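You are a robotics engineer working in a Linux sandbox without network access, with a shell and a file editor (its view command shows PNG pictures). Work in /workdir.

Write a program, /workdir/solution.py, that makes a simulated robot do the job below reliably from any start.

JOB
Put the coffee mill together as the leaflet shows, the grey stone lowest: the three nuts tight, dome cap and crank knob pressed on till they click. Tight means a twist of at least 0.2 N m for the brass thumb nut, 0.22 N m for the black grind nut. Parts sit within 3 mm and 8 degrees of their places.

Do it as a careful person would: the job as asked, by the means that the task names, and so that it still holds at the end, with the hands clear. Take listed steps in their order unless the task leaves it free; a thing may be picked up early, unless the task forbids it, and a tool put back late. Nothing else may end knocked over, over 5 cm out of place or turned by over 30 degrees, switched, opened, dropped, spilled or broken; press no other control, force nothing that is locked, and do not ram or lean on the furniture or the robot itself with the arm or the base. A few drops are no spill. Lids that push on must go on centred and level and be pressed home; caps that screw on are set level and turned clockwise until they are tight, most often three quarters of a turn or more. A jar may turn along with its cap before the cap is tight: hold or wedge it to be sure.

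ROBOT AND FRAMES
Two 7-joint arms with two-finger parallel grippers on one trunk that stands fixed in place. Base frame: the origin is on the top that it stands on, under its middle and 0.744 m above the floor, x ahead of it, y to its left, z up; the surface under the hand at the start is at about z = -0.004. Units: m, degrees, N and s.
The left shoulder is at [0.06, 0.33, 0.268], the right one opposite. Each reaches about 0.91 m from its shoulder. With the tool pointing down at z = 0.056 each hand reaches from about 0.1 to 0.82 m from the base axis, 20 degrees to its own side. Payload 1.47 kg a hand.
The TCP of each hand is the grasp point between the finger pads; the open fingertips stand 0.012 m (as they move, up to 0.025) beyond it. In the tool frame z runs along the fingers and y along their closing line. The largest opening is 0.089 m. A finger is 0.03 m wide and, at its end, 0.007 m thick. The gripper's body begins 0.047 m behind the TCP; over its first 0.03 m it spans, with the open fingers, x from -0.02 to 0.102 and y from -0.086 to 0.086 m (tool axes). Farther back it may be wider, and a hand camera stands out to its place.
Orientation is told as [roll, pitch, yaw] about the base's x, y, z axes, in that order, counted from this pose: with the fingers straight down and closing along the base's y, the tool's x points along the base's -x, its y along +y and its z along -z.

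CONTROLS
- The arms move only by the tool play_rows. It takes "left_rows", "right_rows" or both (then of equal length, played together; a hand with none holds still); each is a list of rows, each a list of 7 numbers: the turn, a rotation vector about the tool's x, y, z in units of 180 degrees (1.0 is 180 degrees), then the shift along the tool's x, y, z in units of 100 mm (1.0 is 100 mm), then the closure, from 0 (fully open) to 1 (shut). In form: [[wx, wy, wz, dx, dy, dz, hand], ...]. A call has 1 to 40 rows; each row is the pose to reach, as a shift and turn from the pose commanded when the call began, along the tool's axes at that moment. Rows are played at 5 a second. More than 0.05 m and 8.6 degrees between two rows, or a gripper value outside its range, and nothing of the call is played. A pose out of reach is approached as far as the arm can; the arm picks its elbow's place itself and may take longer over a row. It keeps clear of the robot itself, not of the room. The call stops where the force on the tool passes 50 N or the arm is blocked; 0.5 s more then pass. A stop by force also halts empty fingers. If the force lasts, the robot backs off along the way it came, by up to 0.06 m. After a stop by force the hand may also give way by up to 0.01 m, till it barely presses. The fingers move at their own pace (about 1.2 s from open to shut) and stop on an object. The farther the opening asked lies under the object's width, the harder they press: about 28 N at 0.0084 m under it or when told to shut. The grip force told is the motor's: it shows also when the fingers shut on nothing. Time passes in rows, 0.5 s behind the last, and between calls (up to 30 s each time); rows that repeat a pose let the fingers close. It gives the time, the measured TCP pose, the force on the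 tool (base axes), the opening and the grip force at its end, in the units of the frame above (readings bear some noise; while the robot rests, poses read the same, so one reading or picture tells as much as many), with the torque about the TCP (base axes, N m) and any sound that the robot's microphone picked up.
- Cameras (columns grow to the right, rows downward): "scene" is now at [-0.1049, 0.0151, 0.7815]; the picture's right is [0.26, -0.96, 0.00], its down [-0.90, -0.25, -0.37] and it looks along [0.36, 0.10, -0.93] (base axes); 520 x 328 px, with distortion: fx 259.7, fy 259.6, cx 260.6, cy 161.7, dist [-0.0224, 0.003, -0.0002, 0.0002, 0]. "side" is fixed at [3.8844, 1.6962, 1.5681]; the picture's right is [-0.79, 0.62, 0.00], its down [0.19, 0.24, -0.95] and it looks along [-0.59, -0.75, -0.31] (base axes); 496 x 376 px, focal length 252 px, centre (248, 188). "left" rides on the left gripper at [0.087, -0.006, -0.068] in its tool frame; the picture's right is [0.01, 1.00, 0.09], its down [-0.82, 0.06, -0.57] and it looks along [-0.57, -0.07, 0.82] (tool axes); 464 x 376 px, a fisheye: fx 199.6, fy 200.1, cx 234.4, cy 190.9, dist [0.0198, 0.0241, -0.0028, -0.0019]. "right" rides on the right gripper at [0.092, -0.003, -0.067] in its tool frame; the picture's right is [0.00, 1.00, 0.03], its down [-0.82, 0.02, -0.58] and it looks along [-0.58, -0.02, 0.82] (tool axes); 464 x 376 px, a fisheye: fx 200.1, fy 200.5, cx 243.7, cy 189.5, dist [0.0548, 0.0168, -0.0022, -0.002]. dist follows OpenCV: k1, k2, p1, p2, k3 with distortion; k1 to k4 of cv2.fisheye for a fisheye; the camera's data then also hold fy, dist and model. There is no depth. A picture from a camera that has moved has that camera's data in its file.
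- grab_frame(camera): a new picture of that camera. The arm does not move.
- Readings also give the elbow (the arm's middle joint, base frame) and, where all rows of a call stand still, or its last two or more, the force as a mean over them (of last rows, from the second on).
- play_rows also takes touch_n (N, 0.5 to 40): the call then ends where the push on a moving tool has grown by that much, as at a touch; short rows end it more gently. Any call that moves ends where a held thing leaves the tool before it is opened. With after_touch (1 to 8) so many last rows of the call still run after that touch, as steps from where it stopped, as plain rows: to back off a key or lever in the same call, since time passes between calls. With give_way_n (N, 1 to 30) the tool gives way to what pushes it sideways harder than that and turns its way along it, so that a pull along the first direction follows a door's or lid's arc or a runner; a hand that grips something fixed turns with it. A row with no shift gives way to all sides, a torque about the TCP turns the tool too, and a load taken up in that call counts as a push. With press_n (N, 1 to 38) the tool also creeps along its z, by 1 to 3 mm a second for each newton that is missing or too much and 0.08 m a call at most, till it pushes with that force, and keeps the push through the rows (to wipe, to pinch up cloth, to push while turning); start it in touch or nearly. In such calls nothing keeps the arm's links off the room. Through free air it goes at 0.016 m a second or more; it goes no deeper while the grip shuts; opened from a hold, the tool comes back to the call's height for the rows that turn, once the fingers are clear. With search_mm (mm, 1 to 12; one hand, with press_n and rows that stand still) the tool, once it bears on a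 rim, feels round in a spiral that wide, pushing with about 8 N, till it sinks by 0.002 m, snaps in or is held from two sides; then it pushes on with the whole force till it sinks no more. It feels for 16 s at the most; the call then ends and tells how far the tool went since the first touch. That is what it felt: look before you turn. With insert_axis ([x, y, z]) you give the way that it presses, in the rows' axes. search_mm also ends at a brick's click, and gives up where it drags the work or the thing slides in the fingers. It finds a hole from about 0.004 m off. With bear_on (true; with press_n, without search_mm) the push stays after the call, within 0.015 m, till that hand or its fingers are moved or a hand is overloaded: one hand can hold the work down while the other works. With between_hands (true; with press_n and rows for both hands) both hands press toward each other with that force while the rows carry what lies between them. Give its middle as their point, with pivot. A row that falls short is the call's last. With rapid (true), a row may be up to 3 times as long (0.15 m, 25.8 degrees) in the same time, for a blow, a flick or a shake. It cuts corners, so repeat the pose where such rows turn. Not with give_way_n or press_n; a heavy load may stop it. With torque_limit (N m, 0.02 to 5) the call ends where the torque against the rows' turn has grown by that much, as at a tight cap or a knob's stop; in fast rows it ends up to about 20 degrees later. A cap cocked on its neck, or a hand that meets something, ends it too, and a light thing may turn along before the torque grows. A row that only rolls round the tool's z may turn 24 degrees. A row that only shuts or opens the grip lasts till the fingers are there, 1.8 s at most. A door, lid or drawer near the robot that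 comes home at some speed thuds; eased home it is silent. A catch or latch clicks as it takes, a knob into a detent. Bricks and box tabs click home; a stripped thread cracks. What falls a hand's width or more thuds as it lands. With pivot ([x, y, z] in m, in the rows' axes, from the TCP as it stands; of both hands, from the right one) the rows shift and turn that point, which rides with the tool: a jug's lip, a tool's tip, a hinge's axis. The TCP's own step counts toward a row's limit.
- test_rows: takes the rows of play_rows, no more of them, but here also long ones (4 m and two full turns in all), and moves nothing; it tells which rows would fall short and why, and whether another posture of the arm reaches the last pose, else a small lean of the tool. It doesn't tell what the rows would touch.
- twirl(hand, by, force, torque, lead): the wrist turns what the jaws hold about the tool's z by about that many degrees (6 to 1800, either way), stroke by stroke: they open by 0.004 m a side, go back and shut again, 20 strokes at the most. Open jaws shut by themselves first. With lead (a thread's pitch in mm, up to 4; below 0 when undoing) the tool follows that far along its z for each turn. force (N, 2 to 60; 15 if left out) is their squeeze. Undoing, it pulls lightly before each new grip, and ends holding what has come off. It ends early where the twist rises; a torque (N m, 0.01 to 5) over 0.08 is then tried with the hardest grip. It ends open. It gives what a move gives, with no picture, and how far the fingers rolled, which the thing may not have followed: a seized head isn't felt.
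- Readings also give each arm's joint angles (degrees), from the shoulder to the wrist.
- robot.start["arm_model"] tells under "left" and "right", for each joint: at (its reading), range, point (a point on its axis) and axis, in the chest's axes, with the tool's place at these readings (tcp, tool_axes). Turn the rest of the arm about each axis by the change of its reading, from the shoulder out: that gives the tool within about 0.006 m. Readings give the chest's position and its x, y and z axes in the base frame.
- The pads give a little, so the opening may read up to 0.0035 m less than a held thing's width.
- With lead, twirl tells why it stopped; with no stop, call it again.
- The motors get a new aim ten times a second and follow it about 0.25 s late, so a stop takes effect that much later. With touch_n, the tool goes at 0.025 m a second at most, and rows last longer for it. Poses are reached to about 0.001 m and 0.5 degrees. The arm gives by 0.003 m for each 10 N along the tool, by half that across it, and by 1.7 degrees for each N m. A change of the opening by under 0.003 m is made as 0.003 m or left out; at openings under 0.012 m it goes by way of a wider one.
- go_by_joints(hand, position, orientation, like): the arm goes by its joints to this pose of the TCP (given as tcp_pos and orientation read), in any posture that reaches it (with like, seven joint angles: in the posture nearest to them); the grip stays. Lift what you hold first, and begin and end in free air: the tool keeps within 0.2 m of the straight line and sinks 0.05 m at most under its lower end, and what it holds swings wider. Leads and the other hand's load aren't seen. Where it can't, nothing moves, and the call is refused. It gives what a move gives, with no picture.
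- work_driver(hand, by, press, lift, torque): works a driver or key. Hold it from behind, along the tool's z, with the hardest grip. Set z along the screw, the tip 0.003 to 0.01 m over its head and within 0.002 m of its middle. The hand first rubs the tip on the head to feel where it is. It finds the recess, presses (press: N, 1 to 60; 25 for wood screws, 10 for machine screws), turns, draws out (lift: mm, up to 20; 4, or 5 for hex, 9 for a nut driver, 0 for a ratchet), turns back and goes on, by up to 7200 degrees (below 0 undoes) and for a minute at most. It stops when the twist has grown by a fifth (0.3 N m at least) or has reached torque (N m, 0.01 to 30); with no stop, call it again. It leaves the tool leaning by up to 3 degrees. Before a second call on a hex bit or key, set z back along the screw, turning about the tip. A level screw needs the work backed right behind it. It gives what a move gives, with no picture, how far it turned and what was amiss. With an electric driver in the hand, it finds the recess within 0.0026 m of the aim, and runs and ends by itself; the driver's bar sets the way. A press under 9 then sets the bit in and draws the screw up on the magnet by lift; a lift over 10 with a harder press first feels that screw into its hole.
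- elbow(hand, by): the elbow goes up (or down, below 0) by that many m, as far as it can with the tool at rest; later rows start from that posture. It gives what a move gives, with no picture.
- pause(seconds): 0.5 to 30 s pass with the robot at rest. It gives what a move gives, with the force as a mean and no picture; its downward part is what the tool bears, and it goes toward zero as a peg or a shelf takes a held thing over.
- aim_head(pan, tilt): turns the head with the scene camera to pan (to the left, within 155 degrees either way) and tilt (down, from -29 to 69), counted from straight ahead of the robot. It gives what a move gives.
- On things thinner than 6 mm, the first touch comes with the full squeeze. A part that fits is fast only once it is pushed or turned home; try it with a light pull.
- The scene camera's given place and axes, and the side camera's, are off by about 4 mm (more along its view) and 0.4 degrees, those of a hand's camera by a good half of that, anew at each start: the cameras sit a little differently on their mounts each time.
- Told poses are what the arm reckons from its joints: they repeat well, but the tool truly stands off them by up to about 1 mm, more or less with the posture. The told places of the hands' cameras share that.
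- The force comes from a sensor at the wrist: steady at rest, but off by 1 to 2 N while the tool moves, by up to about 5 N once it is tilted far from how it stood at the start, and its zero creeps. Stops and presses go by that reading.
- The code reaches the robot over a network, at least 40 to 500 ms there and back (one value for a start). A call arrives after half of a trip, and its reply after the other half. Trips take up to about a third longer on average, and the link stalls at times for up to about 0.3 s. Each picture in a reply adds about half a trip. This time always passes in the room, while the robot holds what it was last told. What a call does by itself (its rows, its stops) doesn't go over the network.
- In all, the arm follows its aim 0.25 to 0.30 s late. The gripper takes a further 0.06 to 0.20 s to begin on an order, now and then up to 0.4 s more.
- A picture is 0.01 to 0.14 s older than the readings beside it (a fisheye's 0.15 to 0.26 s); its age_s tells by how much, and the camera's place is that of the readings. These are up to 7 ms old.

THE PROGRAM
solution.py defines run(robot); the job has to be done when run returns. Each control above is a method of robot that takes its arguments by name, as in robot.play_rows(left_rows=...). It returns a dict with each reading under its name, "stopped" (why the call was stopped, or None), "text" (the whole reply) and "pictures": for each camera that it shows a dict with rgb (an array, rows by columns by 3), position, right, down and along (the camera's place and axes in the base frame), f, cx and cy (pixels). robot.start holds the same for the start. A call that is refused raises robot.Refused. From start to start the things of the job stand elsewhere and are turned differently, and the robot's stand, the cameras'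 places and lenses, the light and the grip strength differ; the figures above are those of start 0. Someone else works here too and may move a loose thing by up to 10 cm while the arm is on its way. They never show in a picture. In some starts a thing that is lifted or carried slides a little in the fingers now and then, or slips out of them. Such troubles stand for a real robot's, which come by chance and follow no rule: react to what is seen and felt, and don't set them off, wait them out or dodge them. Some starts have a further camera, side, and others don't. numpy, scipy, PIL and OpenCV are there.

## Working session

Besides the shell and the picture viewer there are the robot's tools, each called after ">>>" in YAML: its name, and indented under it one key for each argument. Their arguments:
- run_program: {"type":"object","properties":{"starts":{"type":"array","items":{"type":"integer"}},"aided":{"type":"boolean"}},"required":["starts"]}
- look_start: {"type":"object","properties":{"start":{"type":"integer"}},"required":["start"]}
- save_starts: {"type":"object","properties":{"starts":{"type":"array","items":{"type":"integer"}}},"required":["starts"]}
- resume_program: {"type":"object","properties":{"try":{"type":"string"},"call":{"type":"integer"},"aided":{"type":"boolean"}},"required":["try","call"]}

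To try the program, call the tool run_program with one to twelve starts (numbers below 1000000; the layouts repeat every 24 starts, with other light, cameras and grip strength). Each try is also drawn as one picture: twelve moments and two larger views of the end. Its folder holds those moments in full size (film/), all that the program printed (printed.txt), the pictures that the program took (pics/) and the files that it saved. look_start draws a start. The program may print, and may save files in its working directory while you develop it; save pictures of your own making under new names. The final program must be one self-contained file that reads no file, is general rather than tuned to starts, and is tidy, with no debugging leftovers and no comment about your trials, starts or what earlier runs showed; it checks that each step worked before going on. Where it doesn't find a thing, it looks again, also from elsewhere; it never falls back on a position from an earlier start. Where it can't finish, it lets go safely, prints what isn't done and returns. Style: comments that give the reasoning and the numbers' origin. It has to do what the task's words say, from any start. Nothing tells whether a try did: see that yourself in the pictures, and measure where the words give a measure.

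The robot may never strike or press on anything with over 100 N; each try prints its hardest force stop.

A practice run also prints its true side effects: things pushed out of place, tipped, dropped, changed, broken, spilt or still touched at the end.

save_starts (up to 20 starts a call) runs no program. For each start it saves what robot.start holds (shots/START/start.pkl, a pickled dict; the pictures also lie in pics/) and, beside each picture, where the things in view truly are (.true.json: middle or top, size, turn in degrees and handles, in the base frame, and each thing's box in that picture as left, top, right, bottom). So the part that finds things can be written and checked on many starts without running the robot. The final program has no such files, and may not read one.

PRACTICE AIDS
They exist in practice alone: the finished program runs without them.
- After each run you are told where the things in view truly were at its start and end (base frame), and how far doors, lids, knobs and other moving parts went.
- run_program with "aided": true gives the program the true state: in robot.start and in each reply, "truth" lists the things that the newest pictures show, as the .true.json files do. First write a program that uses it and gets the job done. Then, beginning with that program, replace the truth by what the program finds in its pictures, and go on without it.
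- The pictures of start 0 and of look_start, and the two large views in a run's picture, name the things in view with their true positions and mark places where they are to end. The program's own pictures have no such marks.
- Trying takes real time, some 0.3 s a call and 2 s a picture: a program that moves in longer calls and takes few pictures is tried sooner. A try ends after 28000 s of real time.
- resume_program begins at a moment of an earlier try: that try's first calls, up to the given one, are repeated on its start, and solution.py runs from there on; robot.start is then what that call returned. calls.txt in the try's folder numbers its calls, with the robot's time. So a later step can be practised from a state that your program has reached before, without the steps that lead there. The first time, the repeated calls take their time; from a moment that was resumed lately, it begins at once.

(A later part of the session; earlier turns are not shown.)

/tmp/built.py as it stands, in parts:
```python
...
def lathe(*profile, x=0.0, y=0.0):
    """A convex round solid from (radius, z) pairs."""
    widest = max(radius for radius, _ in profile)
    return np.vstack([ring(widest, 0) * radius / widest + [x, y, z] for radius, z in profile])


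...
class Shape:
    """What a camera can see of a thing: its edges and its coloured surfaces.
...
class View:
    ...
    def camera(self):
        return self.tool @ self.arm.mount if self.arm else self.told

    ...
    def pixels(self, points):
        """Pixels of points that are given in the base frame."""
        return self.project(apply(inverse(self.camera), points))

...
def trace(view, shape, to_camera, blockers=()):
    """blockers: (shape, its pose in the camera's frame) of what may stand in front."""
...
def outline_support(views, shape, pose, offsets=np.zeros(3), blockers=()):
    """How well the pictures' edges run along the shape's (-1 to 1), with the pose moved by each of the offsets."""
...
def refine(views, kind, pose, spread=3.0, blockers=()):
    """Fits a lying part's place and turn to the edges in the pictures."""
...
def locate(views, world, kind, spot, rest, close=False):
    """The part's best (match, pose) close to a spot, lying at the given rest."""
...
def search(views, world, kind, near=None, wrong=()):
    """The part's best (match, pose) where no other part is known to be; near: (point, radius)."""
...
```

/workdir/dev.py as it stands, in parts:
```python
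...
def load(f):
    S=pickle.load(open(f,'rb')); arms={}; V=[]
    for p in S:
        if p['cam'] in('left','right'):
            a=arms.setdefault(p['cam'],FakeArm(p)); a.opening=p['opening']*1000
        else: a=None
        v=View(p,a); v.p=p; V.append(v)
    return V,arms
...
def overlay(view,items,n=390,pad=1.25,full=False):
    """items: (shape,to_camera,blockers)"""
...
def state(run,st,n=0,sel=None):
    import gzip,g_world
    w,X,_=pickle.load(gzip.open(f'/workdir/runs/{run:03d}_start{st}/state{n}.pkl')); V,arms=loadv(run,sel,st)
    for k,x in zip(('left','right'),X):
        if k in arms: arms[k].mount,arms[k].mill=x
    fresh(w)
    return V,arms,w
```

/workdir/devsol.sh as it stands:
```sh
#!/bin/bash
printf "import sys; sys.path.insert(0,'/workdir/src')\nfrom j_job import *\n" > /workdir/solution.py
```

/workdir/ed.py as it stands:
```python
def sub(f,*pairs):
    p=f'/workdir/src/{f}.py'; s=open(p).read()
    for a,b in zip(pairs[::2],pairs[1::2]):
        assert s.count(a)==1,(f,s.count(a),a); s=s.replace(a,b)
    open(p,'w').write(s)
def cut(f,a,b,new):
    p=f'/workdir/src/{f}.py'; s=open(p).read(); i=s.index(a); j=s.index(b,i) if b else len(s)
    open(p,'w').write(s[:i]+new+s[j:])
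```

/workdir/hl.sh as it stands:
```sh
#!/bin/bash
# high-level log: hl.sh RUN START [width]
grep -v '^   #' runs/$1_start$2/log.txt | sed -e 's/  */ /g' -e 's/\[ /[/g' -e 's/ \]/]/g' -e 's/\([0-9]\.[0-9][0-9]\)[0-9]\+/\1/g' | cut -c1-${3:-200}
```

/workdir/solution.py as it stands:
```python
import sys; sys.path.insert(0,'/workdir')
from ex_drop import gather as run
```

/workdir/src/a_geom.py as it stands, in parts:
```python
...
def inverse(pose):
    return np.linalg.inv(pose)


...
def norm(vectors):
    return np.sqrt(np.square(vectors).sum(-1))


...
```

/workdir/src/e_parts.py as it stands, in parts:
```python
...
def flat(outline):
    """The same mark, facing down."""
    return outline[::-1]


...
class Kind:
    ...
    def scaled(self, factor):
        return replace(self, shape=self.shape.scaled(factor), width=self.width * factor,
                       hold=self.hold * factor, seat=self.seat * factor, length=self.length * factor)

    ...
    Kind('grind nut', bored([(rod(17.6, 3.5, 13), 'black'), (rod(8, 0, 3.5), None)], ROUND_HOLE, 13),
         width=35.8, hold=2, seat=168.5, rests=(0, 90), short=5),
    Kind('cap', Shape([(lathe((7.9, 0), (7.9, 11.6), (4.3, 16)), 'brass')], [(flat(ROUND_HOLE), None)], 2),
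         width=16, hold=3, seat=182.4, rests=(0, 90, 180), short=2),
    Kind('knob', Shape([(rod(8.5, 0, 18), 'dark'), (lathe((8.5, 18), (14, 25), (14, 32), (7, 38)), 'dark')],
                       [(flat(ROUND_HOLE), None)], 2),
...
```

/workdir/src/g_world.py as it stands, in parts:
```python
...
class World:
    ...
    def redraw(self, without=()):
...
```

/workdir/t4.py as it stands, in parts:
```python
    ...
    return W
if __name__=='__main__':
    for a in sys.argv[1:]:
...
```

>>> run_program:
  starts: [157,161,162,163,164,165,166,167]
  aided: true

```text
start 157: the program ran to its end; ended at 2238 s after 1611 calls; force stops 1, the hardest at 50 N; side effects: mill casing was dropped, not set down; mill sleeve was dropped, not set down; mill crank was dropped, not set down; mill feed was dropped, not set down; mill bed was dropped, not set down; mill runner was dropped, not set down; picture: runs/033_start157/film.png
truly, at the start (base frame, m): grounds drawer middle [0.449, 0.181, 0.012], turned 174.0 degrees; grey bed stone middle [0.362, 0.251, 0.004], turned 77.0 degrees; white runner stone middle [0.251, 0.25, 0.004], turned -66.0 degrees; square drive sleeve middle [0.242, -0.075, 0.042], turned 142.0 degrees; stone casing middle [0.406, 0.327, 0.014], turned -112.0 degrees; copper hopper middle [0.548, 0.433, 0.014], turned -83.0 degrees; feed worm middle [0.379, 0.443, 0.02], turned 173.0 degrees; mill crank middle [0.291, 0.379, 0.006], turned -77.0 degrees; thrust washer middle [0.224, -0.138, 0.013], turned -83.0 degrees; red spacer middle [0.219, 0.16, 0.002], turned -18.0 degrees; brass thumb nut middle [0.38, -0.213, 0.003], turned 147.0 degrees; brass thumb nut middle [0.448, -0.195, 0.003], turned 64.0 degrees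; black grind nut middle [0.398, -0.304, 0.002], turned -38.0 degrees; dome cap middle [0.609, -0.18, 0.004], turned -12.0 degrees; crank knob middle [0.46, -0.083, 0.009], turned -127.0 degrees; parts board middle [0.219, -0.184, 0.009], turned -96.0 degrees
truly, at the end (base frame, m):

start 161: the program ran to its end; ended at 3019 s after 1854 calls; force stops 0; side effects: mill runner was dropped, not set down; mill crank was dropped, not set down; mill hopper was dropped, not set down; mill bed was dropped, not set down; mill feed was dropped, not set down; mill casing was dropped, not set down; picture: runs/033_start161/film.png
truly, at the start (base frame, m): grounds drawer middle [0.339, 0.448, 0.009], turned 164.0 degrees; grey bed stone middle [0.502, 0.296, 0.001], turned -65.0 degrees; white runner stone middle [0.582, 0.602, 0.001], turned 19.0 degrees; square drive sleeve middle [0.235, 0.074, 0.041], turned -137.0 degrees; stone casing middle [0.567, 0.175, 0.011], turned -151.0 degrees; copper hopper middle [0.735, 0.201, 0.011], turned 116.0 degrees; feed worm middle [0.561, 0.351, 0.017], turned -100.0 degrees; mill crank middle [0.304, -0.05, 0.003], turned -122.0 degrees; thrust washer middle [0.197, 0.038, 0.011], turned -137.0 degrees; red spacer middle [0.135, -0.151, -0.001], turned 72.0 degrees; brass thumb nut middle [0.531, 0.069, 0.0], turned -106.0 degrees; brass thumb nut middle [0.279, 0.167, 0.008], turned -148.0 degrees; black grind nut middle [0.296, -0.161, -0.001], turned -175.0 degrees; dome cap middle [0.182, -0.216, 0.001], turned 41.0 degrees; crank knob middle [0.406, -0.046, 0.006], turned -133.0 degrees; leaflet middle [0.589, -0.111, 0.131], turned -130.0 degrees
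truly, at the end (base frame, m):

start 162: the program ran to its end; ended at 1547 s after 1220 calls; force stops 0; side effects: mill nut0 was dropped, not set down; picture: runs/033_start162/film.png
truly, at the start (base frame, m): grounds drawer middle [0.442, -0.155, 0.017], turned 135.0 degrees; grey bed stone middle [0.374, 0.419, 0.008], turned -1.0 degrees; white runner stone middle [0.371, 0.685, 0.008], turned -170.0 degrees; square drive sleeve middle [0.285, 0.043, 0.049], turned 152.0 degrees; stone casing middle [0.46, 0.289, 0.019], turned -144.0 degrees; copper hopper middle [0.339, 0.528, 0.019], turned 4.0 degrees; feed worm middle [0.29, 0.399, 0.025], turned -139.0 degrees; mill crank middle [0.129, 0.438, 0.011], turned -173.0 degrees; thrust washer middle [0.292, 0.005, 0.018], turned -100.0 degrees; red spacer middle [0.476, 0.108, 0.006], turned 82.0 degrees; brass thumb nut middle [0.179, 0.133, 0.008], turned -120.0 degrees; brass thumb nut middle [0.207, 0.066, 0.008], turned -126.0 degrees; black grind nut middle [0.513, -0.062, 0.007], turned 99.0 degrees; dome cap middle [0.434, 0.053, 0.008], turned 99.0 degrees; crank knob middle [0.377, 0.089, 0.013], turned 32.0 degrees; parts board middle [0.292, -0.045, 0.013], turned -84.0 degrees
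truly, at the end (base frame, m):

start 163: the program ran to its end; ended at 1943 s after 1462 calls; force stops 0; side effects: mill knob is still touched; mill feed was dropped, not set down; mill casing was dropped, not set down; mill crank was dropped, not set down; mill hopper was dropped, not set down; mill bed was dropped, not set down; picture: runs/033_start163/film.png
truly, at the start (base frame, m): grounds drawer middle [0.151, 0.089, 0.012], turned 2.0 degrees; grey bed stone middle [0.135, 0.525, 0.004], turned 101.0 degrees; white runner stone middle [0.16, 0.313, 0.004], turned -100.0 degrees; square drive sleeve middle [0.294, 0.002, 0.043], turned 178.0 degrees; stone casing middle [0.403, 0.524, 0.014], turned -8.0 degrees; copper hopper middle [0.438, 0.222, 0.014], turned -81.0 degrees; feed worm middle [0.402, 0.392, 0.02], turned 31.0 degrees; mill crank middle [0.188, -0.094, 0.006], turned 110.0 degrees; thrust washer middle [0.294, -0.067, 0.013], turned 123.0 degrees; red spacer middle [0.295, -0.163, 0.01], turned 66.0 degrees; brass thumb nut middle [0.504, -0.313, 0.003], turned -37.0 degrees; brass thumb nut middle [0.5, -0.212, 0.003], turned 47.0 degrees; black grind nut middle [0.469, 0.043, 0.002], turned 67.0 degrees; dome cap middle [0.21, -0.291, 0.004], turned 63.0 degrees; crank knob middle [0.517, -0.051, 0.008], turned -145.0 degrees; parts board middle [0.288, -0.116, 0.009], turned -90.0 degrees
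truly, at the end (base frame, m):

start 164: the program ran to its end; ended at 2085 s after 1505 calls; force stops 0; side effects: mill hopper was dropped, not set down; mill casing was dropped, not set down; mill feed was dropped, not set down; mill sleeve was dropped, not set down; mill drawer was dropped, not set down; picture: runs/033_start164/film.png
truly, at the start (base frame, m): grounds drawer middle [0.514, -0.159, 0.01], turned -4.0 degrees; grey bed stone middle [0.265, 0.68, 0.001], turned -96.0 degrees; white runner stone middle [0.302, 0.526, 0.001], turned -114.0 degrees; square drive sleeve middle [0.31, 0.01, 0.04], turned -142.0 degrees; stone casing middle [0.428, 0.419, 0.011], turned -116.0 degrees; copper hopper middle [0.553, 0.364, 0.011], turned 83.0 degrees; feed worm middle [0.433, 0.549, 0.017], turned -91.0 degrees; mill crank middle [0.238, 0.36, 0.004], turned 50.0 degrees; thrust washer middle [0.319, -0.034, 0.011], turned -121.0 degrees; red spacer middle [0.139, 0.066, -0.001], turned -163.0 degrees; brass thumb nut middle [0.5, -0.054, 0.001], turned 178.0 degrees; brass thumb nut middle [0.451, -0.062, 0.001], turned 154.0 degrees; black grind nut middle [0.481, 0.137, 0.0], turned -59.0 degrees; dome cap middle [0.552, -0.021, 0.001], turned 21.0 degrees; crank knob middle [0.355, -0.298, 0.006], turned -123.0 degrees; parts board middle [0.321, -0.082, 0.006], turned -89.0 degrees
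truly, at the end (base frame, m):

start 165: the program ran to its end; ended at 1839 s after 1455 calls; force stops 0; side effects: mill bed was dropped, not set down; mill sleeve was dropped, not set down; mill casing was dropped, not set down; mill feed was dropped, not set down; mill nut1 was dropped, not set down; mill hopper was dropped, not set down; picture: runs/033_start165/film.png
truly, at the start (base frame, m): grounds drawer middle [0.372, -0.021, 0.009], turned -73.0 degrees; grey bed stone middle [0.334, 0.472, 0.0], turned 99.0 degrees; white runner stone middle [0.191, 0.659, 0.0], turned -64.0 degrees; square drive sleeve middle [0.227, -0.002, 0.041], turned 103.0 degrees; stone casing middle [0.445, 0.133, 0.011], turned 52.0 degrees; copper hopper middle [0.457, 0.41, 0.011], turned -138.0 degrees; feed worm middle [0.379, 0.595, 0.017], turned 161.0 degrees; mill crank middle [0.288, 0.348, 0.003], turned -5.0 degrees; thrust washer middle [0.221, -0.068, 0.01], turned 93.0 degrees; red spacer middle [0.353, -0.242, -0.002], turned 3.0 degrees; brass thumb nut middle [0.043, -0.175, -0.001], turned 140.0 degrees; brass thumb nut middle [0.135, 0.212, -0.001], turned 40.0 degrees; black grind nut middle [0.361, -0.161, -0.002], turned 153.0 degrees; dome cap middle [0.459, -0.141, 0.0], turned 138.0 degrees; crank knob middle [0.1, -0.105, 0.005], turned 89.0 degrees; leaflet middle [0.619, 0.143, 0.135], turned -96.0 degrees
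truly, at the end (base frame, m):

start 166: the program ran to its end; ended at 2063 s after 1353 calls; force stops 0; side effects: mill runner on the floor; mill bed was dropped, not set down; mill feed was dropped, not set down; mill runner was dropped, not set down; mill hopper was dropped, not set down; mill casing was dropped, not set down; picture: runs/033_start166/film.png
truly, at the start (base frame, m): grounds drawer middle [0.456, -0.023, 0.01], turned 138.0 degrees; grey bed stone middle [0.501, 0.456, 0.002], turned 147.0 degrees; white runner stone middle [0.129, 0.487, 0.002], turned -35.0 degrees; square drive sleeve middle [0.221, -0.073, 0.038], turned 15.0 degrees; stone casing middle [0.454, 0.315, 0.012], turned 63.0 degrees; copper hopper middle [0.449, 0.126, 0.012], turned -95.0 degrees; feed worm middle [0.178, 0.416, 0.017], turned 90.0 degrees; mill crank middle [0.374, 0.325, 0.005], turned -110.0 degrees; thrust washer middle [0.221, -0.136, 0.011], turned -84.0 degrees; red spacer middle [0.334, -0.027, 0.001], turned -139.0 degrees; brass thumb nut middle [0.307, -0.198, 0.002], turned -175.0 degrees; brass thumb nut middle [0.289, -0.32, 0.002], turned 79.0 degrees; black grind nut middle [0.357, -0.14, 0.001], turned -5.0 degrees; dome cap middle [0.111, 0.061, 0.002], turned 175.0 degrees; crank knob middle [0.559, -0.097, 0.007], turned 99.0 degrees; leaflet middle [0.652, 0.187, 0.126], turned -100.0 degrees
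truly, at the end (base frame, m):

start 167: the program ran to its end; ended at 2424 s after 1908 calls; force stops 0; side effects: mill casing on the floor; mill hopper was dropped, not set down; mill feed was dropped, not set down; mill casing was dropped, not set down; mill runner was dropped, not set down; mill sleeve was dropped, not set down; picture: runs/033_start167/film.png
truly, at the start (base frame, m): grounds drawer middle [0.606, -0.205, 0.011], turned 107.0 degrees; grey bed stone middle [-0.056, 0.189, 0.003], turned -90.0 degrees; white runner stone middle [0.044, -0.1, 0.003], turned 45.0 degrees; square drive sleeve middle [0.409, -0.369, 0.042], turned 77.0 degrees; stone casing middle [0.15, -0.043, 0.013], turned 45.0 degrees; copper hopper middle [0.138, 0.15, 0.013], turned 19.0 degrees; feed worm middle [0.266, 0.002, 0.019], turned -161.0 degrees; mill crank middle [0.264, 0.113, 0.005], turned 73.0 degrees; thrust washer middle [0.432, -0.397, 0.012], turned 158.0 degrees; red spacer middle [0.429, -0.25, 0.001], turned 71.0 degrees; brass thumb nut middle [0.363, -0.23, 0.01], turned -145.0 degrees; brass thumb nut middle [0.536, -0.039, 0.002], turned -45.0 degrees; black grind nut middle [0.71, -0.312, 0.001], turned 162.0 degrees; dome cap middle [0.491, -0.189, 0.003], turned 10.0 degrees; crank knob middle [0.436, -0.025, 0.008], turned 13.0 degrees; leaflet middle [0.618, 0.092, 0.125], turned -45.0 degrees
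truly, at the end (base frame, m): grounds drawer middle [0.438, -0.061, 0.011], turned 139.0 degrees; grey bed stone middle [0.319, 0.291, 0.003], turned -13.0 degrees; white runner stone middle [0.055, -0.18, 0.003], turned 77.0 degrees; square drive sleeve middle [0.438, -0.078, 0.02], turned 62.0 degrees; copper hopper middle [0.207, 0.092, 0.013], turned 88.0 degrees; feed worm middle [0.338, -0.12, 0.095], turned 125.0 degrees; mill crank middle [0.264, 0.113, 0.005], turned 73.0 degrees; thrust washer middle [0.289, -0.266, 0.006], turned 142.0 degrees; red spacer middle [0.465, -0.331, 0.001], turned 73.0 degrees; brass thumb nut middle [0.362, -0.229, 0.01], turned -165.0 degrees; brass thumb nut middle [0.669, -0.448, 0.006], turned 109.0 degrees; black grind nut middle [0.728, -0.239, 0.001], turned 86.0 degrees; dome cap middle [0.346, -0.284, 0.003], turned 42.0 degrees; crank knob middle [0.413, 0.144, 0.008], turned 9.0 degrees; corner post middle [-0.421, 0.657, 0.061], turned 49.0 degrees; corner post middle [-0.463, 0.693, 0.061], turned 49.0 degrees
```

```bash
cd /workdir && ./devsol.sh; cat > t21.py <<'E'
import re,glob,sys,collections,numpy as np
ok=collections.Counter(); 
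for f in sorted(glob.glob(f'runs/{sys.argv[1]}_start*/log.txt')):
    out=[]
    for l in open(f):
        if l.startswith('DROP'): d=re.findall(r'\[([^]]*)\]',l)[1].replace('.','').split()
        if l.startswith('NOGRASP'): out.append(l.strip())
        if l.startswith('FELL'):
            name=l[5:].split(' |')[0]; m=re.search(r"\| \(\[(.*)\], 'foot', (.*), 'tilt', (\d+)\) found (.*) (\S+)$",l)
            if not m: out.append(f'{name} UNSEEN h{d[2]}'); continue
            c=[int(float(x)) for x in m[1].split(',')]; t=int(m[3]); e=None if m[4]=='None' else np.linalg.norm(np.array(m[4][1:-1].split(),float))
            r=None if m[5]=='None' else abs(int(m[5])); sym=name in('grey stone','white stone','sleeve','casing','worm','washer','spacer')
            if e is not None and e<3.5 and (abs(r-t)<8 or sym and abs(180-r-t)<8): ok[name,int(round(t/90)*90)]+=1
            else: out.append(f"{name} h{d[2]} {c} f{m[2]} t{t} "+('MISS' if e is None else f'e{e:.0f} r{r}'))
    print(f[14:17],'; '.join(out).replace(', ',','))
print(' '.join(f'{n}/{t}:{c}' for (n,t),c in sorted(ok.items())),sum(ok.values()))
E
python t21.py 033; grep -h TROUBLE runs/033*/log.txt | cut -c9-100 | sort | uniq -c
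```

```text
157 grey stone UNSEEN h260; sleeve UNSEEN h250; white stone UNSEEN h203; casing UNSEEN h270; hopper UNSEEN h124; thumb nut UNSEEN h252; thumb nut UNSEEN h251; grind nut UNSEEN h248; cap UNSEEN h138; knob UNSEEN h143
161 NOGRASP sleeve; thumb nut h114 [48,-71,21] f4 t90 MISS; crank h259 [147,133,13] f-9 t90 e9 r0; grind nut h174 [279,227,7] f0 t180 e0 r0; cap UNSEEN h260; knob UNSEEN h264
162 white stone h269 [-54,87,12] f-1 t170 e6 r0; thumb nut h123 [129,-153,8] f0 t180 e4 r0; thumb nut UNSEEN h261; worm UNSEEN h142; NOGRASP crank; washer UNSEEN h261; spacer UNSEEN h120; grind nut UNSEEN h257; cap UNSEEN h259; knob UNSEEN h186
163 thumb nut h254 [-54,74,9] f-4 t20 MISS; thumb nut UNSEEN h140; worm UNSEEN h290; crank UNSEEN h213; washer UNSEEN h161; spacer UNSEEN h251; grind nut UNSEEN h250; knob UNSEEN h258
164 sleeve h259 [240,-22,19] f8 t98 e5 r90; hopper h282 [-42,156,28] f-1 t92 MISS; thumb nut h252 [254,67,8] f0 t180 e2 r0; thumb nut UNSEEN h214; worm UNSEEN h288; spacer UNSEEN h249; grind nut UNSEEN h136; cap UNSEEN h250; knob UNSEEN h119
165 grey stone h272 [-121,17,14] f-2 t165 MISS; sleeve h236 [131,-22,11] f-1 t97 e5 r90; thumb nut UNSEEN h264; thumb nut UNSEEN h155; worm UNSEEN h302; crank UNSEEN h148; washer UNSEEN h217; spacer UNSEEN h213; grind nut UNSEEN h187; cap UNSEEN h262; NOGRASP knob
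166 white stone h248 [2963,67,-717] f-745 t90 MISS; casing UNSEEN h220; hopper UNSEEN h267; thumb nut UNSEEN h191; thumb nut UNSEEN h102; worm UNSEEN h273; crank UNSEEN h105; washer UNSEEN h237; spacer UNSEEN h236; grind nut UNSEEN h236; cap UNSEEN h237; knob UNSEEN h242
167 drawer h257 [32,39,82] f50 t19 e5 r0; sleeve h306 [52,98,25] f3 t115 e353 r90; casing h272 [-2502,401,-711] f-750 t90 MISS; hopper h280 [-235,77,18] f0 t180 e629 r0; worm h290 [3,2,100] f76 t3 e568 r90; NOGRASP crank; washer h249 [61,-141,11] f-5 t90 e607 r0; grind nut h93 [376,167,6] f0 t180 e1 r0; NOGRASP knob
cap/0:1 casing/0:3 casing/90:2 crank/0:1 drawer/0:7 grey stone/0:6 hopper/0:4 sleeve/0:2 sleeve/90:1 spacer/0:1 spacer/180:2 thumb nut/0:2 thumb nut/90:1 washer/0:1 washer/180:1 white stone/0:4 worm/90:2 41
      2 confirm washer Trouble('it was not found')
      3 pick cap Trouble(Refused('it found no way there; nothing moved'))
      1 pick crank Moved('it lies otherwise')
      3 pick crank Trouble(Refused('it found no way there; nothing moved'))
      1 pick drawer Moved('it is no longer there')
      1 pick grey stone Trouble('it is not held')
      1 pick grind nut Moved('it is not between the fingers')
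      2 pick hopper Moved('it lies otherwise')
      2 pick knob Moved('it is no longer there')
      2 pick knob Moved('it lies otherwise')
      1 pick thumb nut Moved('it is not between the fingers')
      1 pick thumb nut Trouble('stopped in row 3 (left hand): the held thing left the tool; the comm
      1 pick thumb nut Trouble('stopped in row 4 (right hand): the held thing left the tool; the com
      1 pick washer Moved('it is no longer there')
      1 pick white stone Moved('it is no longer there')
      3 pick white stone Trouble(Refused('it found no way there; nothing moved'))
      1 pick worm Moved('it lies otherwise')
```

```bash
cd /workdir && ./hl.sh 033 157 130 | sed -n '/^DROP grey/,/^FELL casing/p' | grep -v '^final\|^gripped\|^inhand' | head -30; grep -h "^FELL" runs/033*/log.txt | grep -c "None found None [0-9]"
```

```text
DROP grey stone [357. 186. 256.] mill [-101. 5. 260.]
guess grey stone 0.07 [375. 284. 4.] 
guess grey stone 0.15 [-10. -380. 4.] 
FELL grey stone | 74 95 95 | None found None None
close sleeve 0.40 [242. -75. 42.] 
DROP sleeve [269. -35. 246.] mill [123. -73. 250.]
guess sleeve 0.65 [247. -34. 1.] 
close sleeve 0.54 [247. -34. 1.] 
FELL sleeve | 97 102 102 | None found None 90
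close white stone 0.66 [251. 250. 4.] 
DROP white stone [277. 238. 199.] mill [-149. -78. 203.]
guess white stone 0.69 [256. 244. 4.] 
close white stone 0.74 [256. 244. 4.] 
FELL white stone | 104 109 109 | None found None 0
close casing 0.61 [407. 327. 14.] 
DROP casing [391. 161. 265.] mill [-78. 39. 270.]
guess casing 0.07 [345. 159. 73.] 
guess casing 0.81 [516. 220. 14.] 
close casing 0.82 [516. 220. 14.] 
FELL casing | 111 134 134 | None found None 0
46
```

```bash
cd /workdir && python - <<'E'
import pickle,glob
for d in sorted(glob.glob('runs/033*')):
    f=open(d+'/views.pkl','rb'); s=''
    while True:
        try: v=pickle.load(f)
        except EOFError: break
        s+='N' if v['truth'] is None else '.' if not v['truth'] else 'x'
    print(d[-3:],len(s),s.rfind('x'),s[s.rfind('x'):][:5])
E
for d in runs/033*; do echo "${d: -3} $(grep -B1 '^FELL.*| None found' $d/log.txt >/dev/null; grep -v '^   ' $d/log.txt | grep -B1 '^FELL.*| None found' | grep -v '^--' | sed -E 's/^(close|guess) [a-z ]+ ([0-9.]+) .*/\2/; s/^FELL (.*) \| ([0-9]+) ([0-9]+).*None (.*)$/\1 v\3 r\4;/' | tr '\n' ' ')"; done
```

```text
157 275 237 x....
161 314 262 x....
162 191 118 x....
163 231 157 x....
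164 250 138 x....
165 243 127 x....
166 227 105 x....
167 334 333 x
157 0.15 grey stone v95 rNone; 0.54 sleeve v102 r90; 0.74 white stone v109 r0; 0.82 casing v134 r0; 0.69 hopper v141 r0; 0.15 thumb nut v175 rNone; 0.64 thumb nut v182 r0; 0.71 grind nut v261 r0; 0.56 cap v268 r0; 0.31 knob v275 r180; 
161 0.75 cap v286 r0; 0.42 knob v314 r78; 
162 0.64 thumb nut v124 r0; 0.34 worm v131 r90; 0.82 washer v138 r0; 0.44 spacer v145 r0; 0.50 grind nut v152 r0; 0.38 cap v159 r0; 0.23 knob v191 r78; 
163 0.31 thumb nut v163 r0; 0.62 worm v170 r0; 0.56 crank v177 r0; 0.69 washer v184 r0; 0.27 spacer v191 r90; 0.40 grind nut v198 r90; 0.12 knob v231 rNone; 
164 0.44 thumb nut v144 r0; 0.37 worm v151 r90; 0.29 spacer v222 r0; 0.48 grind nut v236 r0; 0.42 cap v243 r0; 0.38 knob v250 r78; 
165 0.40 thumb nut v133 r0; 0.42 thumb nut v140 r90; 0.54 worm v147 r90; 0.52 crank v155 r0; 0.09 washer v178 rNone; 0.37 spacer v207 r0; 0.10 grind nut v230 rNone; 0.40 cap v237 r0; 
166 0.83 casing v111 r0; 0.75 hopper v120 r0; 0.57 thumb nut v127 r0; 0.67 thumb nut v134 r0; 0.39 worm v141 r90; 0.44 crank v148 r0; 0.73 washer v155 r0; 0.25 spacer v164 r90; 0.53 grind nut v189 r0; 0.35 cap v196 r0; 0.42 knob v227 r78; 
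167 
```

```bash
cd /workdir && sed -n '/^def loadv/,/^def [^l]/p;/^def overlay/,/^def [^o]/p' dev.py | cut -c1-170; cat > fell.py <<'E'
from dev import *
from j_job import *
def drops(run,st):
    V,arms,W=state(run,st); f=open(f'runs/{run:03d}_start{st}/fell.pkl','rb')
    while True:
        try: d=pickle.load(f)
        except EOFError: return
        for p,q in zip(W.loose,d['poses']): p.pose=q
        a,b,c=d['views']; d['first']=V[a:a+3]; d['all']=V[a:c]; d['close']=V[c-2:c]; d['part']=W.loose[d['i']]; d['st']=st
        yield W,d
def tile(v,p,r,size=84):
    px=v.pixels(p[None])[0]; h=max(8,r*200/norm(v.camera[:3,3]-p)); s=size/2/h
    M=np.array([[s,0,size/2-s*px[0]],[0,s,size/2-s*px[1]]]); return cv2.warpAffine(v.rgb,M,(size,size),flags=cv2.INTER_CUBIC),M
def sheet(T,cols,f='v/a.png'):
    T=T+[np.zeros_like(T[0])]*(-len(T)%cols); cv2.imwrite(f,np.vstack([np.hstack(T[i:i+cols]) for i in range(0,len(T),cols)])[...,::-1])
def label(im,t): return cv2.putText(np.ascontiguousarray(im),t,(1,9),0,0.33,(255,255,0),1)
STARTS=(157,161,162,163,164,165,166,167)
if __name__=='__main__':
    T=[]
    for st in STARTS:
        for W,d in drops(33,st):
            p=d['part']
            if p.pose is not None and p.kind.name in('thumb nut','grind nut','cap','knob'):
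                T.append((d['i']//8*d['i'],label(tile(d['close'][0],p.middle,26)[0],f"{st%100}.{d['i']} r{p.rest}"+('t' if d['t'] else ''))))
    sheet([t for _,t in sorted(T,key=first_item)],11)
E
python fell.py
```

```text
def overlay(view,items,n=390,pad=1.25,full=False):
    """items: (shape,to_camera,blockers)"""
    tr=[trace(view,*it) for it in items]; px=np.vstack([t.pixels for t in tr]+[np.zeros((0,2))])
    if full or len(px)<2: c=np.array(view.rgb.shape[1::-1])/2; h=c[0]
    else: c=(px.min(0)+px.max(0))/2; h=max((px.max(0)-px.min(0)).max()/2*pad,14)
    k=n/2/h; M=np.array([[k,0,n/2-k*c[0]],[0,k,n/2-k*c[1]]])
    im=gam(cv2.warpAffine(view.rgb,M,(n,n),flags=cv2.INTER_CUBIC))
    m=cv2.warpAffine(view.valid,M,(n,n),flags=0); im[(m>0)&(cv2.erode(m,np.ones((3,3)))==0)]=(0,0,255)
    for q in px: cv2.circle(im,tuple(((q*k+M[:,2])*16).round().astype(int)),16,(0,255,0),-1,cv2.LINE_AA,4)
    return im
def label(im,t):
def loadv(run,sel=None,start="*"):
    import glob
    f=open(glob.glob(f'/workdir/runs/{run:03d}_start{start}/views.pkl')[0],'rb'); V=[]; arms={}; i=-1
    while True:
        try: d=pickle.load(f); i+=1
        except EOFError: break
        if sel is not None and i not in sel: V.append(None); continue
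        a=arms.setdefault(d['arm'],A()); a.name=d['arm']; a.told_mount=d['told_mount']; a.mount=d['mount']; a.opening=d['opening']; T=d['told']
        a.outward=1 if a.name=='left' else -1; a.shoulder=np.array([60,330.*a.outward,268])
        v=View(dict(rgb=d['rgb'],right=T[:3,0],down=T[:3,1],along=T[:3,2],position=T[:3,3]/1000,f=d['focal'][0],fy=d['focal'][1],cx=d['centre'][0],cy=d['centre'][1],dist=
    return V,arms
def plane(v,P,w,h,res,grid=10):
```

View /workdir/v/a.png

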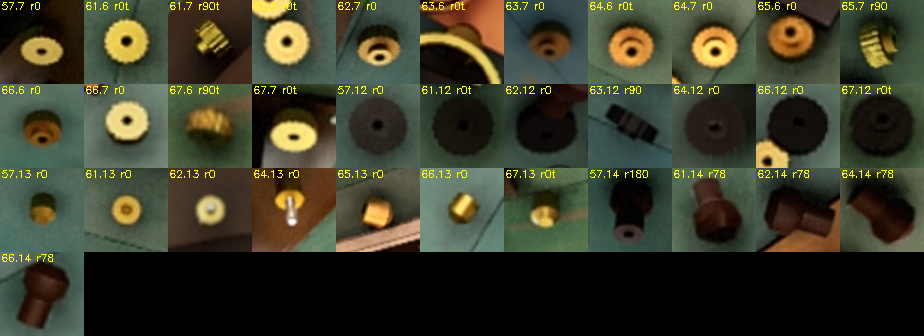

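```bash
cd /workdir; cat > t22.py <<'E'
# fit the profiles of knob, cap, nuts to close views
from fell import *
import sys
def data(name,rest_ok):
    out=[]
    for run,st in ((31,144),(31,146),(31,150),(31,154),(32,156),(32,159)):
        L_=[l.split() for l in open(f'runs/0{run}_start{st}/log.txt') if ' view ' in l and l.rstrip().endswith('pick '+name)]
        idx=[int(l[2]) for l in L_]; V,arms,W=state(run,st,0,idx); k=next(p.kind for p in W.loose if p.kind.name==name); W.redraw()
        for i in idx:
            v=V[i]; t=[t for t in v.truth or [] if NAMES.get(t['name'])==name]
            if t and rest_ok(t[0]['tilt']):
                r=min(k.rests,key=lambda r:abs(r-t[0]['tilt'])); s,p=locate([v],W,k,np.array(t[0]['centre'])*1000,r); out.append((v,p,W.scale,r,s))
    return out
D=data('knob',lambda t:True); print(len(D),np.round([d[4] for d in D],2))
def mk(q): return Shape([(rod(q[0],0,q[1]),'dark'),(lathe((q[0],q[1]),(q[2],q[3]),(q[2],q[4]),(q[5],q[6])),'dark')],[(flat(ROUND_HOLE),None)],2)
q=np.array([8.5,18,14,25,32,7,38]); P=[d[1] for d in D]
def sc(q): s=mk(q); return np.mean([outline_support([d[0]],s.scaled(d[2]),p) for d,p in zip(D,P)])
for it,step in enumerate((1.5,1,1,.5,.5,.25)):
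    for j in range(len(q)):
        q=max((q+np.eye(len(q))[j]*step*m for m in(0,-1,1,-2,2)),key=sc)
    k=replace(KINDS[-1],shape=mk(q)); P=[refine([d[0]],k.scaled(d[2]),p,1.5) for d,p in zip(D,P)]
    print(q,round(sc(q),3))
sheet([overlay(d[0],[(k.shape.scaled(d[2]),inverse(d[0].camera)@p,())],130) for d,p in list(zip(D,P))[:14]],7)
E
python t22.py
```

```text
Traceback (most recent call last):
  File "/workdir/t22.py", line 14, in <module>
    D=data('knob',lambda t:True); print(len(D),np.round([d[4] for d in D],2))
  File "/workdir/t22.py", line 10, in data
    v=V[i]; t=[t for t in v.truth or [] if NAMES.get(t['name'])==name]
                          ^^^^^^^
AttributeError: 'View' object has no attribute 'truth'
```

View /workdir/v/a.png

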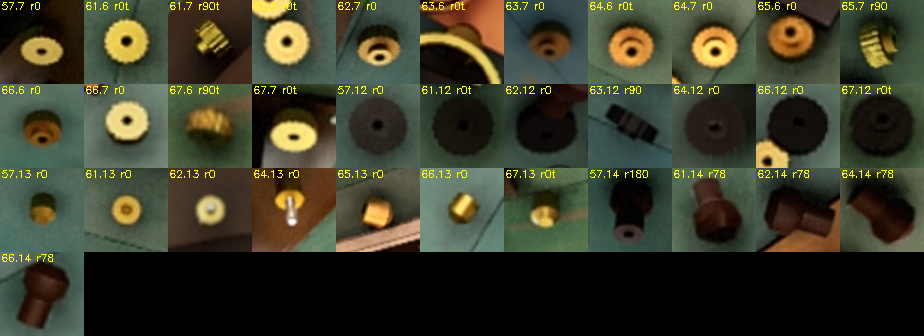

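```bash
cd /workdir && grep -o "v\.[a-z]*=[^;]*;" dev.py | head -5; sed -i "s/v.truth or/v.d['truth'] or/" t22.py; python t22.py
```

```text
v.p=p;
v.d=d;
v.number=i;
34 [0.34 0.31 0.43 0.35 0.38 0.31 0.53 0.33 0.45 0.46 0.38 0.42 0.3  0.44 0.31 0.41 0.3  0.42 0.3  0.38 0.25 0.39 0.31 0.39 0.24 0.27 0.33 0.43 0.42 0.43 0.48 0.41 0.46
 0.39]
[ 8.5 16.5 14.  28.  33.5  7.  38. ] 0.651
[ 8.5 17.5 14.  28.  33.5  7.  38. ] 0.659
[ 8.5 17.5 14.  28.  33.5  7.  38. ] 0.658
[ 8.5 17.5 14.  28.  33.5  7.5 38. ] 0.658
[ 8.5 17.5 14.  28.  33.5  7.5 38. ] 0.658
[ 8.25 17.5  14.   28.   33.5   7.5  38.  ] 0.66
```

View /workdir/v/a.png

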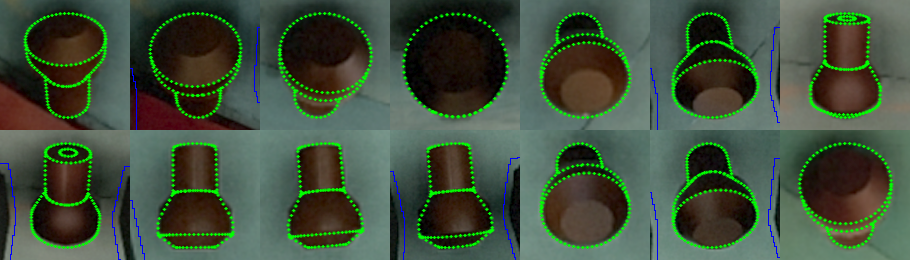

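```bash
cd /workdir && python - <<'E'
from ed import *
sub('e_parts',"lathe((8.5, 18), (14, 25), (14, 32), (7, 38))","lathe((8.5, 18), (14, 28), (14, 33), (8, 38))",
"seat=168.5, rests=(0, 90), short=5","seat=168.5, rests=(0, 90, 180), short=5")
E
cat > t23.py <<'E'
from fell import *
LAB={'57.7':0,'61.6':0,'61.7':90,'62.6':180,'62.7':180,'63.7':180,'64.6':180,'64.7':180,'65.6':180,'65.7':90,'66.6':180,'66.7':0,'67.6':90,'67.7':0,'61.12':180,'63.12':90,'67.12':180,'57.13':0,'61.13':180,'65.13':90,'66.13':90,'67.13':0,'57.14':180}
def parts(views,shape,pose):
    N=sum(trace(v,shape,inverse(v.camera)@pose).weights.sum() for v in views)+4; return outline_support(views,shape,pose),N
for st in STARTS:
    for W,d in drops(33,st):
        p=d['part']; key=f"{st%100}.{d['i']}"
        if p.pose is None or not(key in LAB or d['i']==12): continue
        W.redraw(); R=[]
        for r in p.kind.rests:
            s,q=locate(d['close'],W,p.kind,p.middle,r)
            if q is not None: R.append((r,*parts(d['close'],p.kind.shape,q)))
        if R: print(key,LAB.get(key),[max(R,key=lambda x:(x[1]-c)*x[2])[0] for c in(0,.2,.35)],' '.join(f'{r}:{s:.2f}x{n:.0f}' for r,s,n in R))
E
python t23.py | sort -t. -k2n
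```

```text
61.6 0 [0, 0, 0] 0:0.92x72 90:0.29x83 180:0.61x109
62.6 180 [180, 180, 180] 0:0.59x94 90:0.40x87 180:0.69x129
64.6 180 [180, 180, 180] 0:0.77x113 90:0.41x114 180:0.69x173
65.6 180 [180, 180, 180] 0:0.61x96 90:0.38x97 180:0.71x132
66.6 180 [180, 180, 180] 0:0.61x85 90:0.40x89 180:0.66x119
67.6 90 [180, 90, 90] 0:0.38x76 90:0.56x77 180:0.37x116
57.7 0 [0, 0, 0] 0:0.81x88 90:0.42x86 180:0.42x123
61.7 90 [180, 180, 90] 0:0.26x73 90:0.30x81 180:0.29x111
62.7 180 [180, 180, 180] 0:0.60x93 90:0.38x98 180:0.69x129
63.7 180 [180, 180, 180] 0:0.52x108 90:0.40x93 180:0.66x153
64.7 180 [180, 180, 180] 0:0.59x115 90:0.38x115 180:0.73x163
65.7 90 [90, 90, 90] 0:0.27x97 90:0.55x110 180:0.31x134
66.7 0 [0, 0, 0] 0:0.80x86 90:0.39x87 180:0.47x121
67.7 0 [0, 0, 0] 0:0.69x114 90:0.36x105 180:0.23x158
57.12 None [180, 0, 0] 0:0.85x88 90:0.22x98 180:0.62x127
61.12 180 [180, 0, 0] 0:0.80x95 90:0.23x97 180:0.60x133
62.12 None [0, 0, 0] 0:0.68x130 90:0.26x136 180:0.32x181
63.12 90 [90, 90, 90] 0:0.25x85 90:0.67x95 180:0.31x112
64.12 None [180, 180, 0] 0:0.64x92 90:0.20x108 180:0.53x130
66.12 None [0, 0, 0] 0:0.69x109 90:0.33x94 180:0.48x155
67.12 180 [180, 0, 0] 0:0.73x101 90:0.25x109 180:0.55x141
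57.13 0 [0, 0, 0] 0:0.75x66 90:0.48x62 180:0.53x67
61.13 180 [0, 0, 0] 0:0.88x57 90:0.59x56 180:0.88x53
65.13 90 [90, 90, 90] 0:0.58x72 90:0.63x77 180:0.49x74
66.13 90 [180, 180, 180] 0:0.55x63 90:0.56x63 180:0.60x66
67.13 0 [0, 0, 0] 0:0.63x80 90:0.32x84 180:0.25x89
57.14 180 [180, 180, 180] 78:0.35x130 0:0.37x130 180:0.72x132
```

```bash
cd /workdir && for s in 157 162 166 167; do ls runs/033_start$s/pics | grep -c png; done; python - <<'E'
import pickle
for s,a,b in ((157,66,80),(162,112,124),(166,100,110)):
    f=open(f'runs/033_start{s}/views.pkl','rb'); V=[pickle.load(f) for _ in range(b)]
    print(s,[len(v['truth']) for v in V[a:]],[t['name'] for t in V[-1]['truth']])
E
sed -n '/^class View/,/^def trace/p' src/c_view.py | sed -n '/def likeness/,/^def trace/p' | head -50; grep -n -A14 "^COLOURS\|^MATERIALS" src/c_view.py | head -30
```

```text
281
197
232
339
157 [15, 16, 15, 16, 15, 16, 15, 14, 0, 0, 0, 0, 0, 0] []
162 [15, 14, 16, 16, 14, 16, 14, 0, 0, 0, 0, 0] []
166 [15, 16, 14, 14, 16, 16, 0, 0, 0, 0] []
    def likeness(self, pixels, material):
        """How much the pixels look like the material, from 0 to 1."""
        table = sample(self.table, pixels)
        if material == 'table':
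            return table
        mean, spread = TINTS[material]
        distance = (((sample(self.colour, pixels) - mean) / spread) ** 2).sum(-1)
        return (1 - table) / (1 + (distance / 8) ** 2)  # 19 in 20 pixels lie under 8

    def free(self, pixels):
        return sample(self.valid, pixels, cv2.INTER_NEAREST) > 0

    @cached_property
    def slopes(self):
        """Gradients of brightness and two colour differences, relative to the local
        brightness, so that edges count alike in light and shade."""
        mix = np.array([[0.3, 0.55, 0.15], [0.7, -0.7, 0], [0.25, 0.25, -0.5]], np.float32)
        image = cv2.GaussianBlur(self.rgb.astype(np.float32) @ mix.T, (0, 0), 0.6)
        level = (cv2.GaussianBlur(image[..., 0], (0, 0), 6) + 40)[..., None]
        return [cv2.Scharr(image, -1, *d) / 32 / level for d in ((1, 0), (0, 1))]

    def slope_along(self, pixels, directions, how=cv2.INTER_LINEAR):
        across, down = (sample(slope, pixels, how) for slope in self.slopes)
        return norm(across * directions[..., :1] + down * directions[..., 1:])


@dataclass
class Trace:
    """The edges of a shape that show in one picture."""
    index: np.ndarray
    pixels: np.ndarray
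    normals: np.ndarray
    weights: np.ndarray


def trace(view, shape, to_camera, blockers=()):
```

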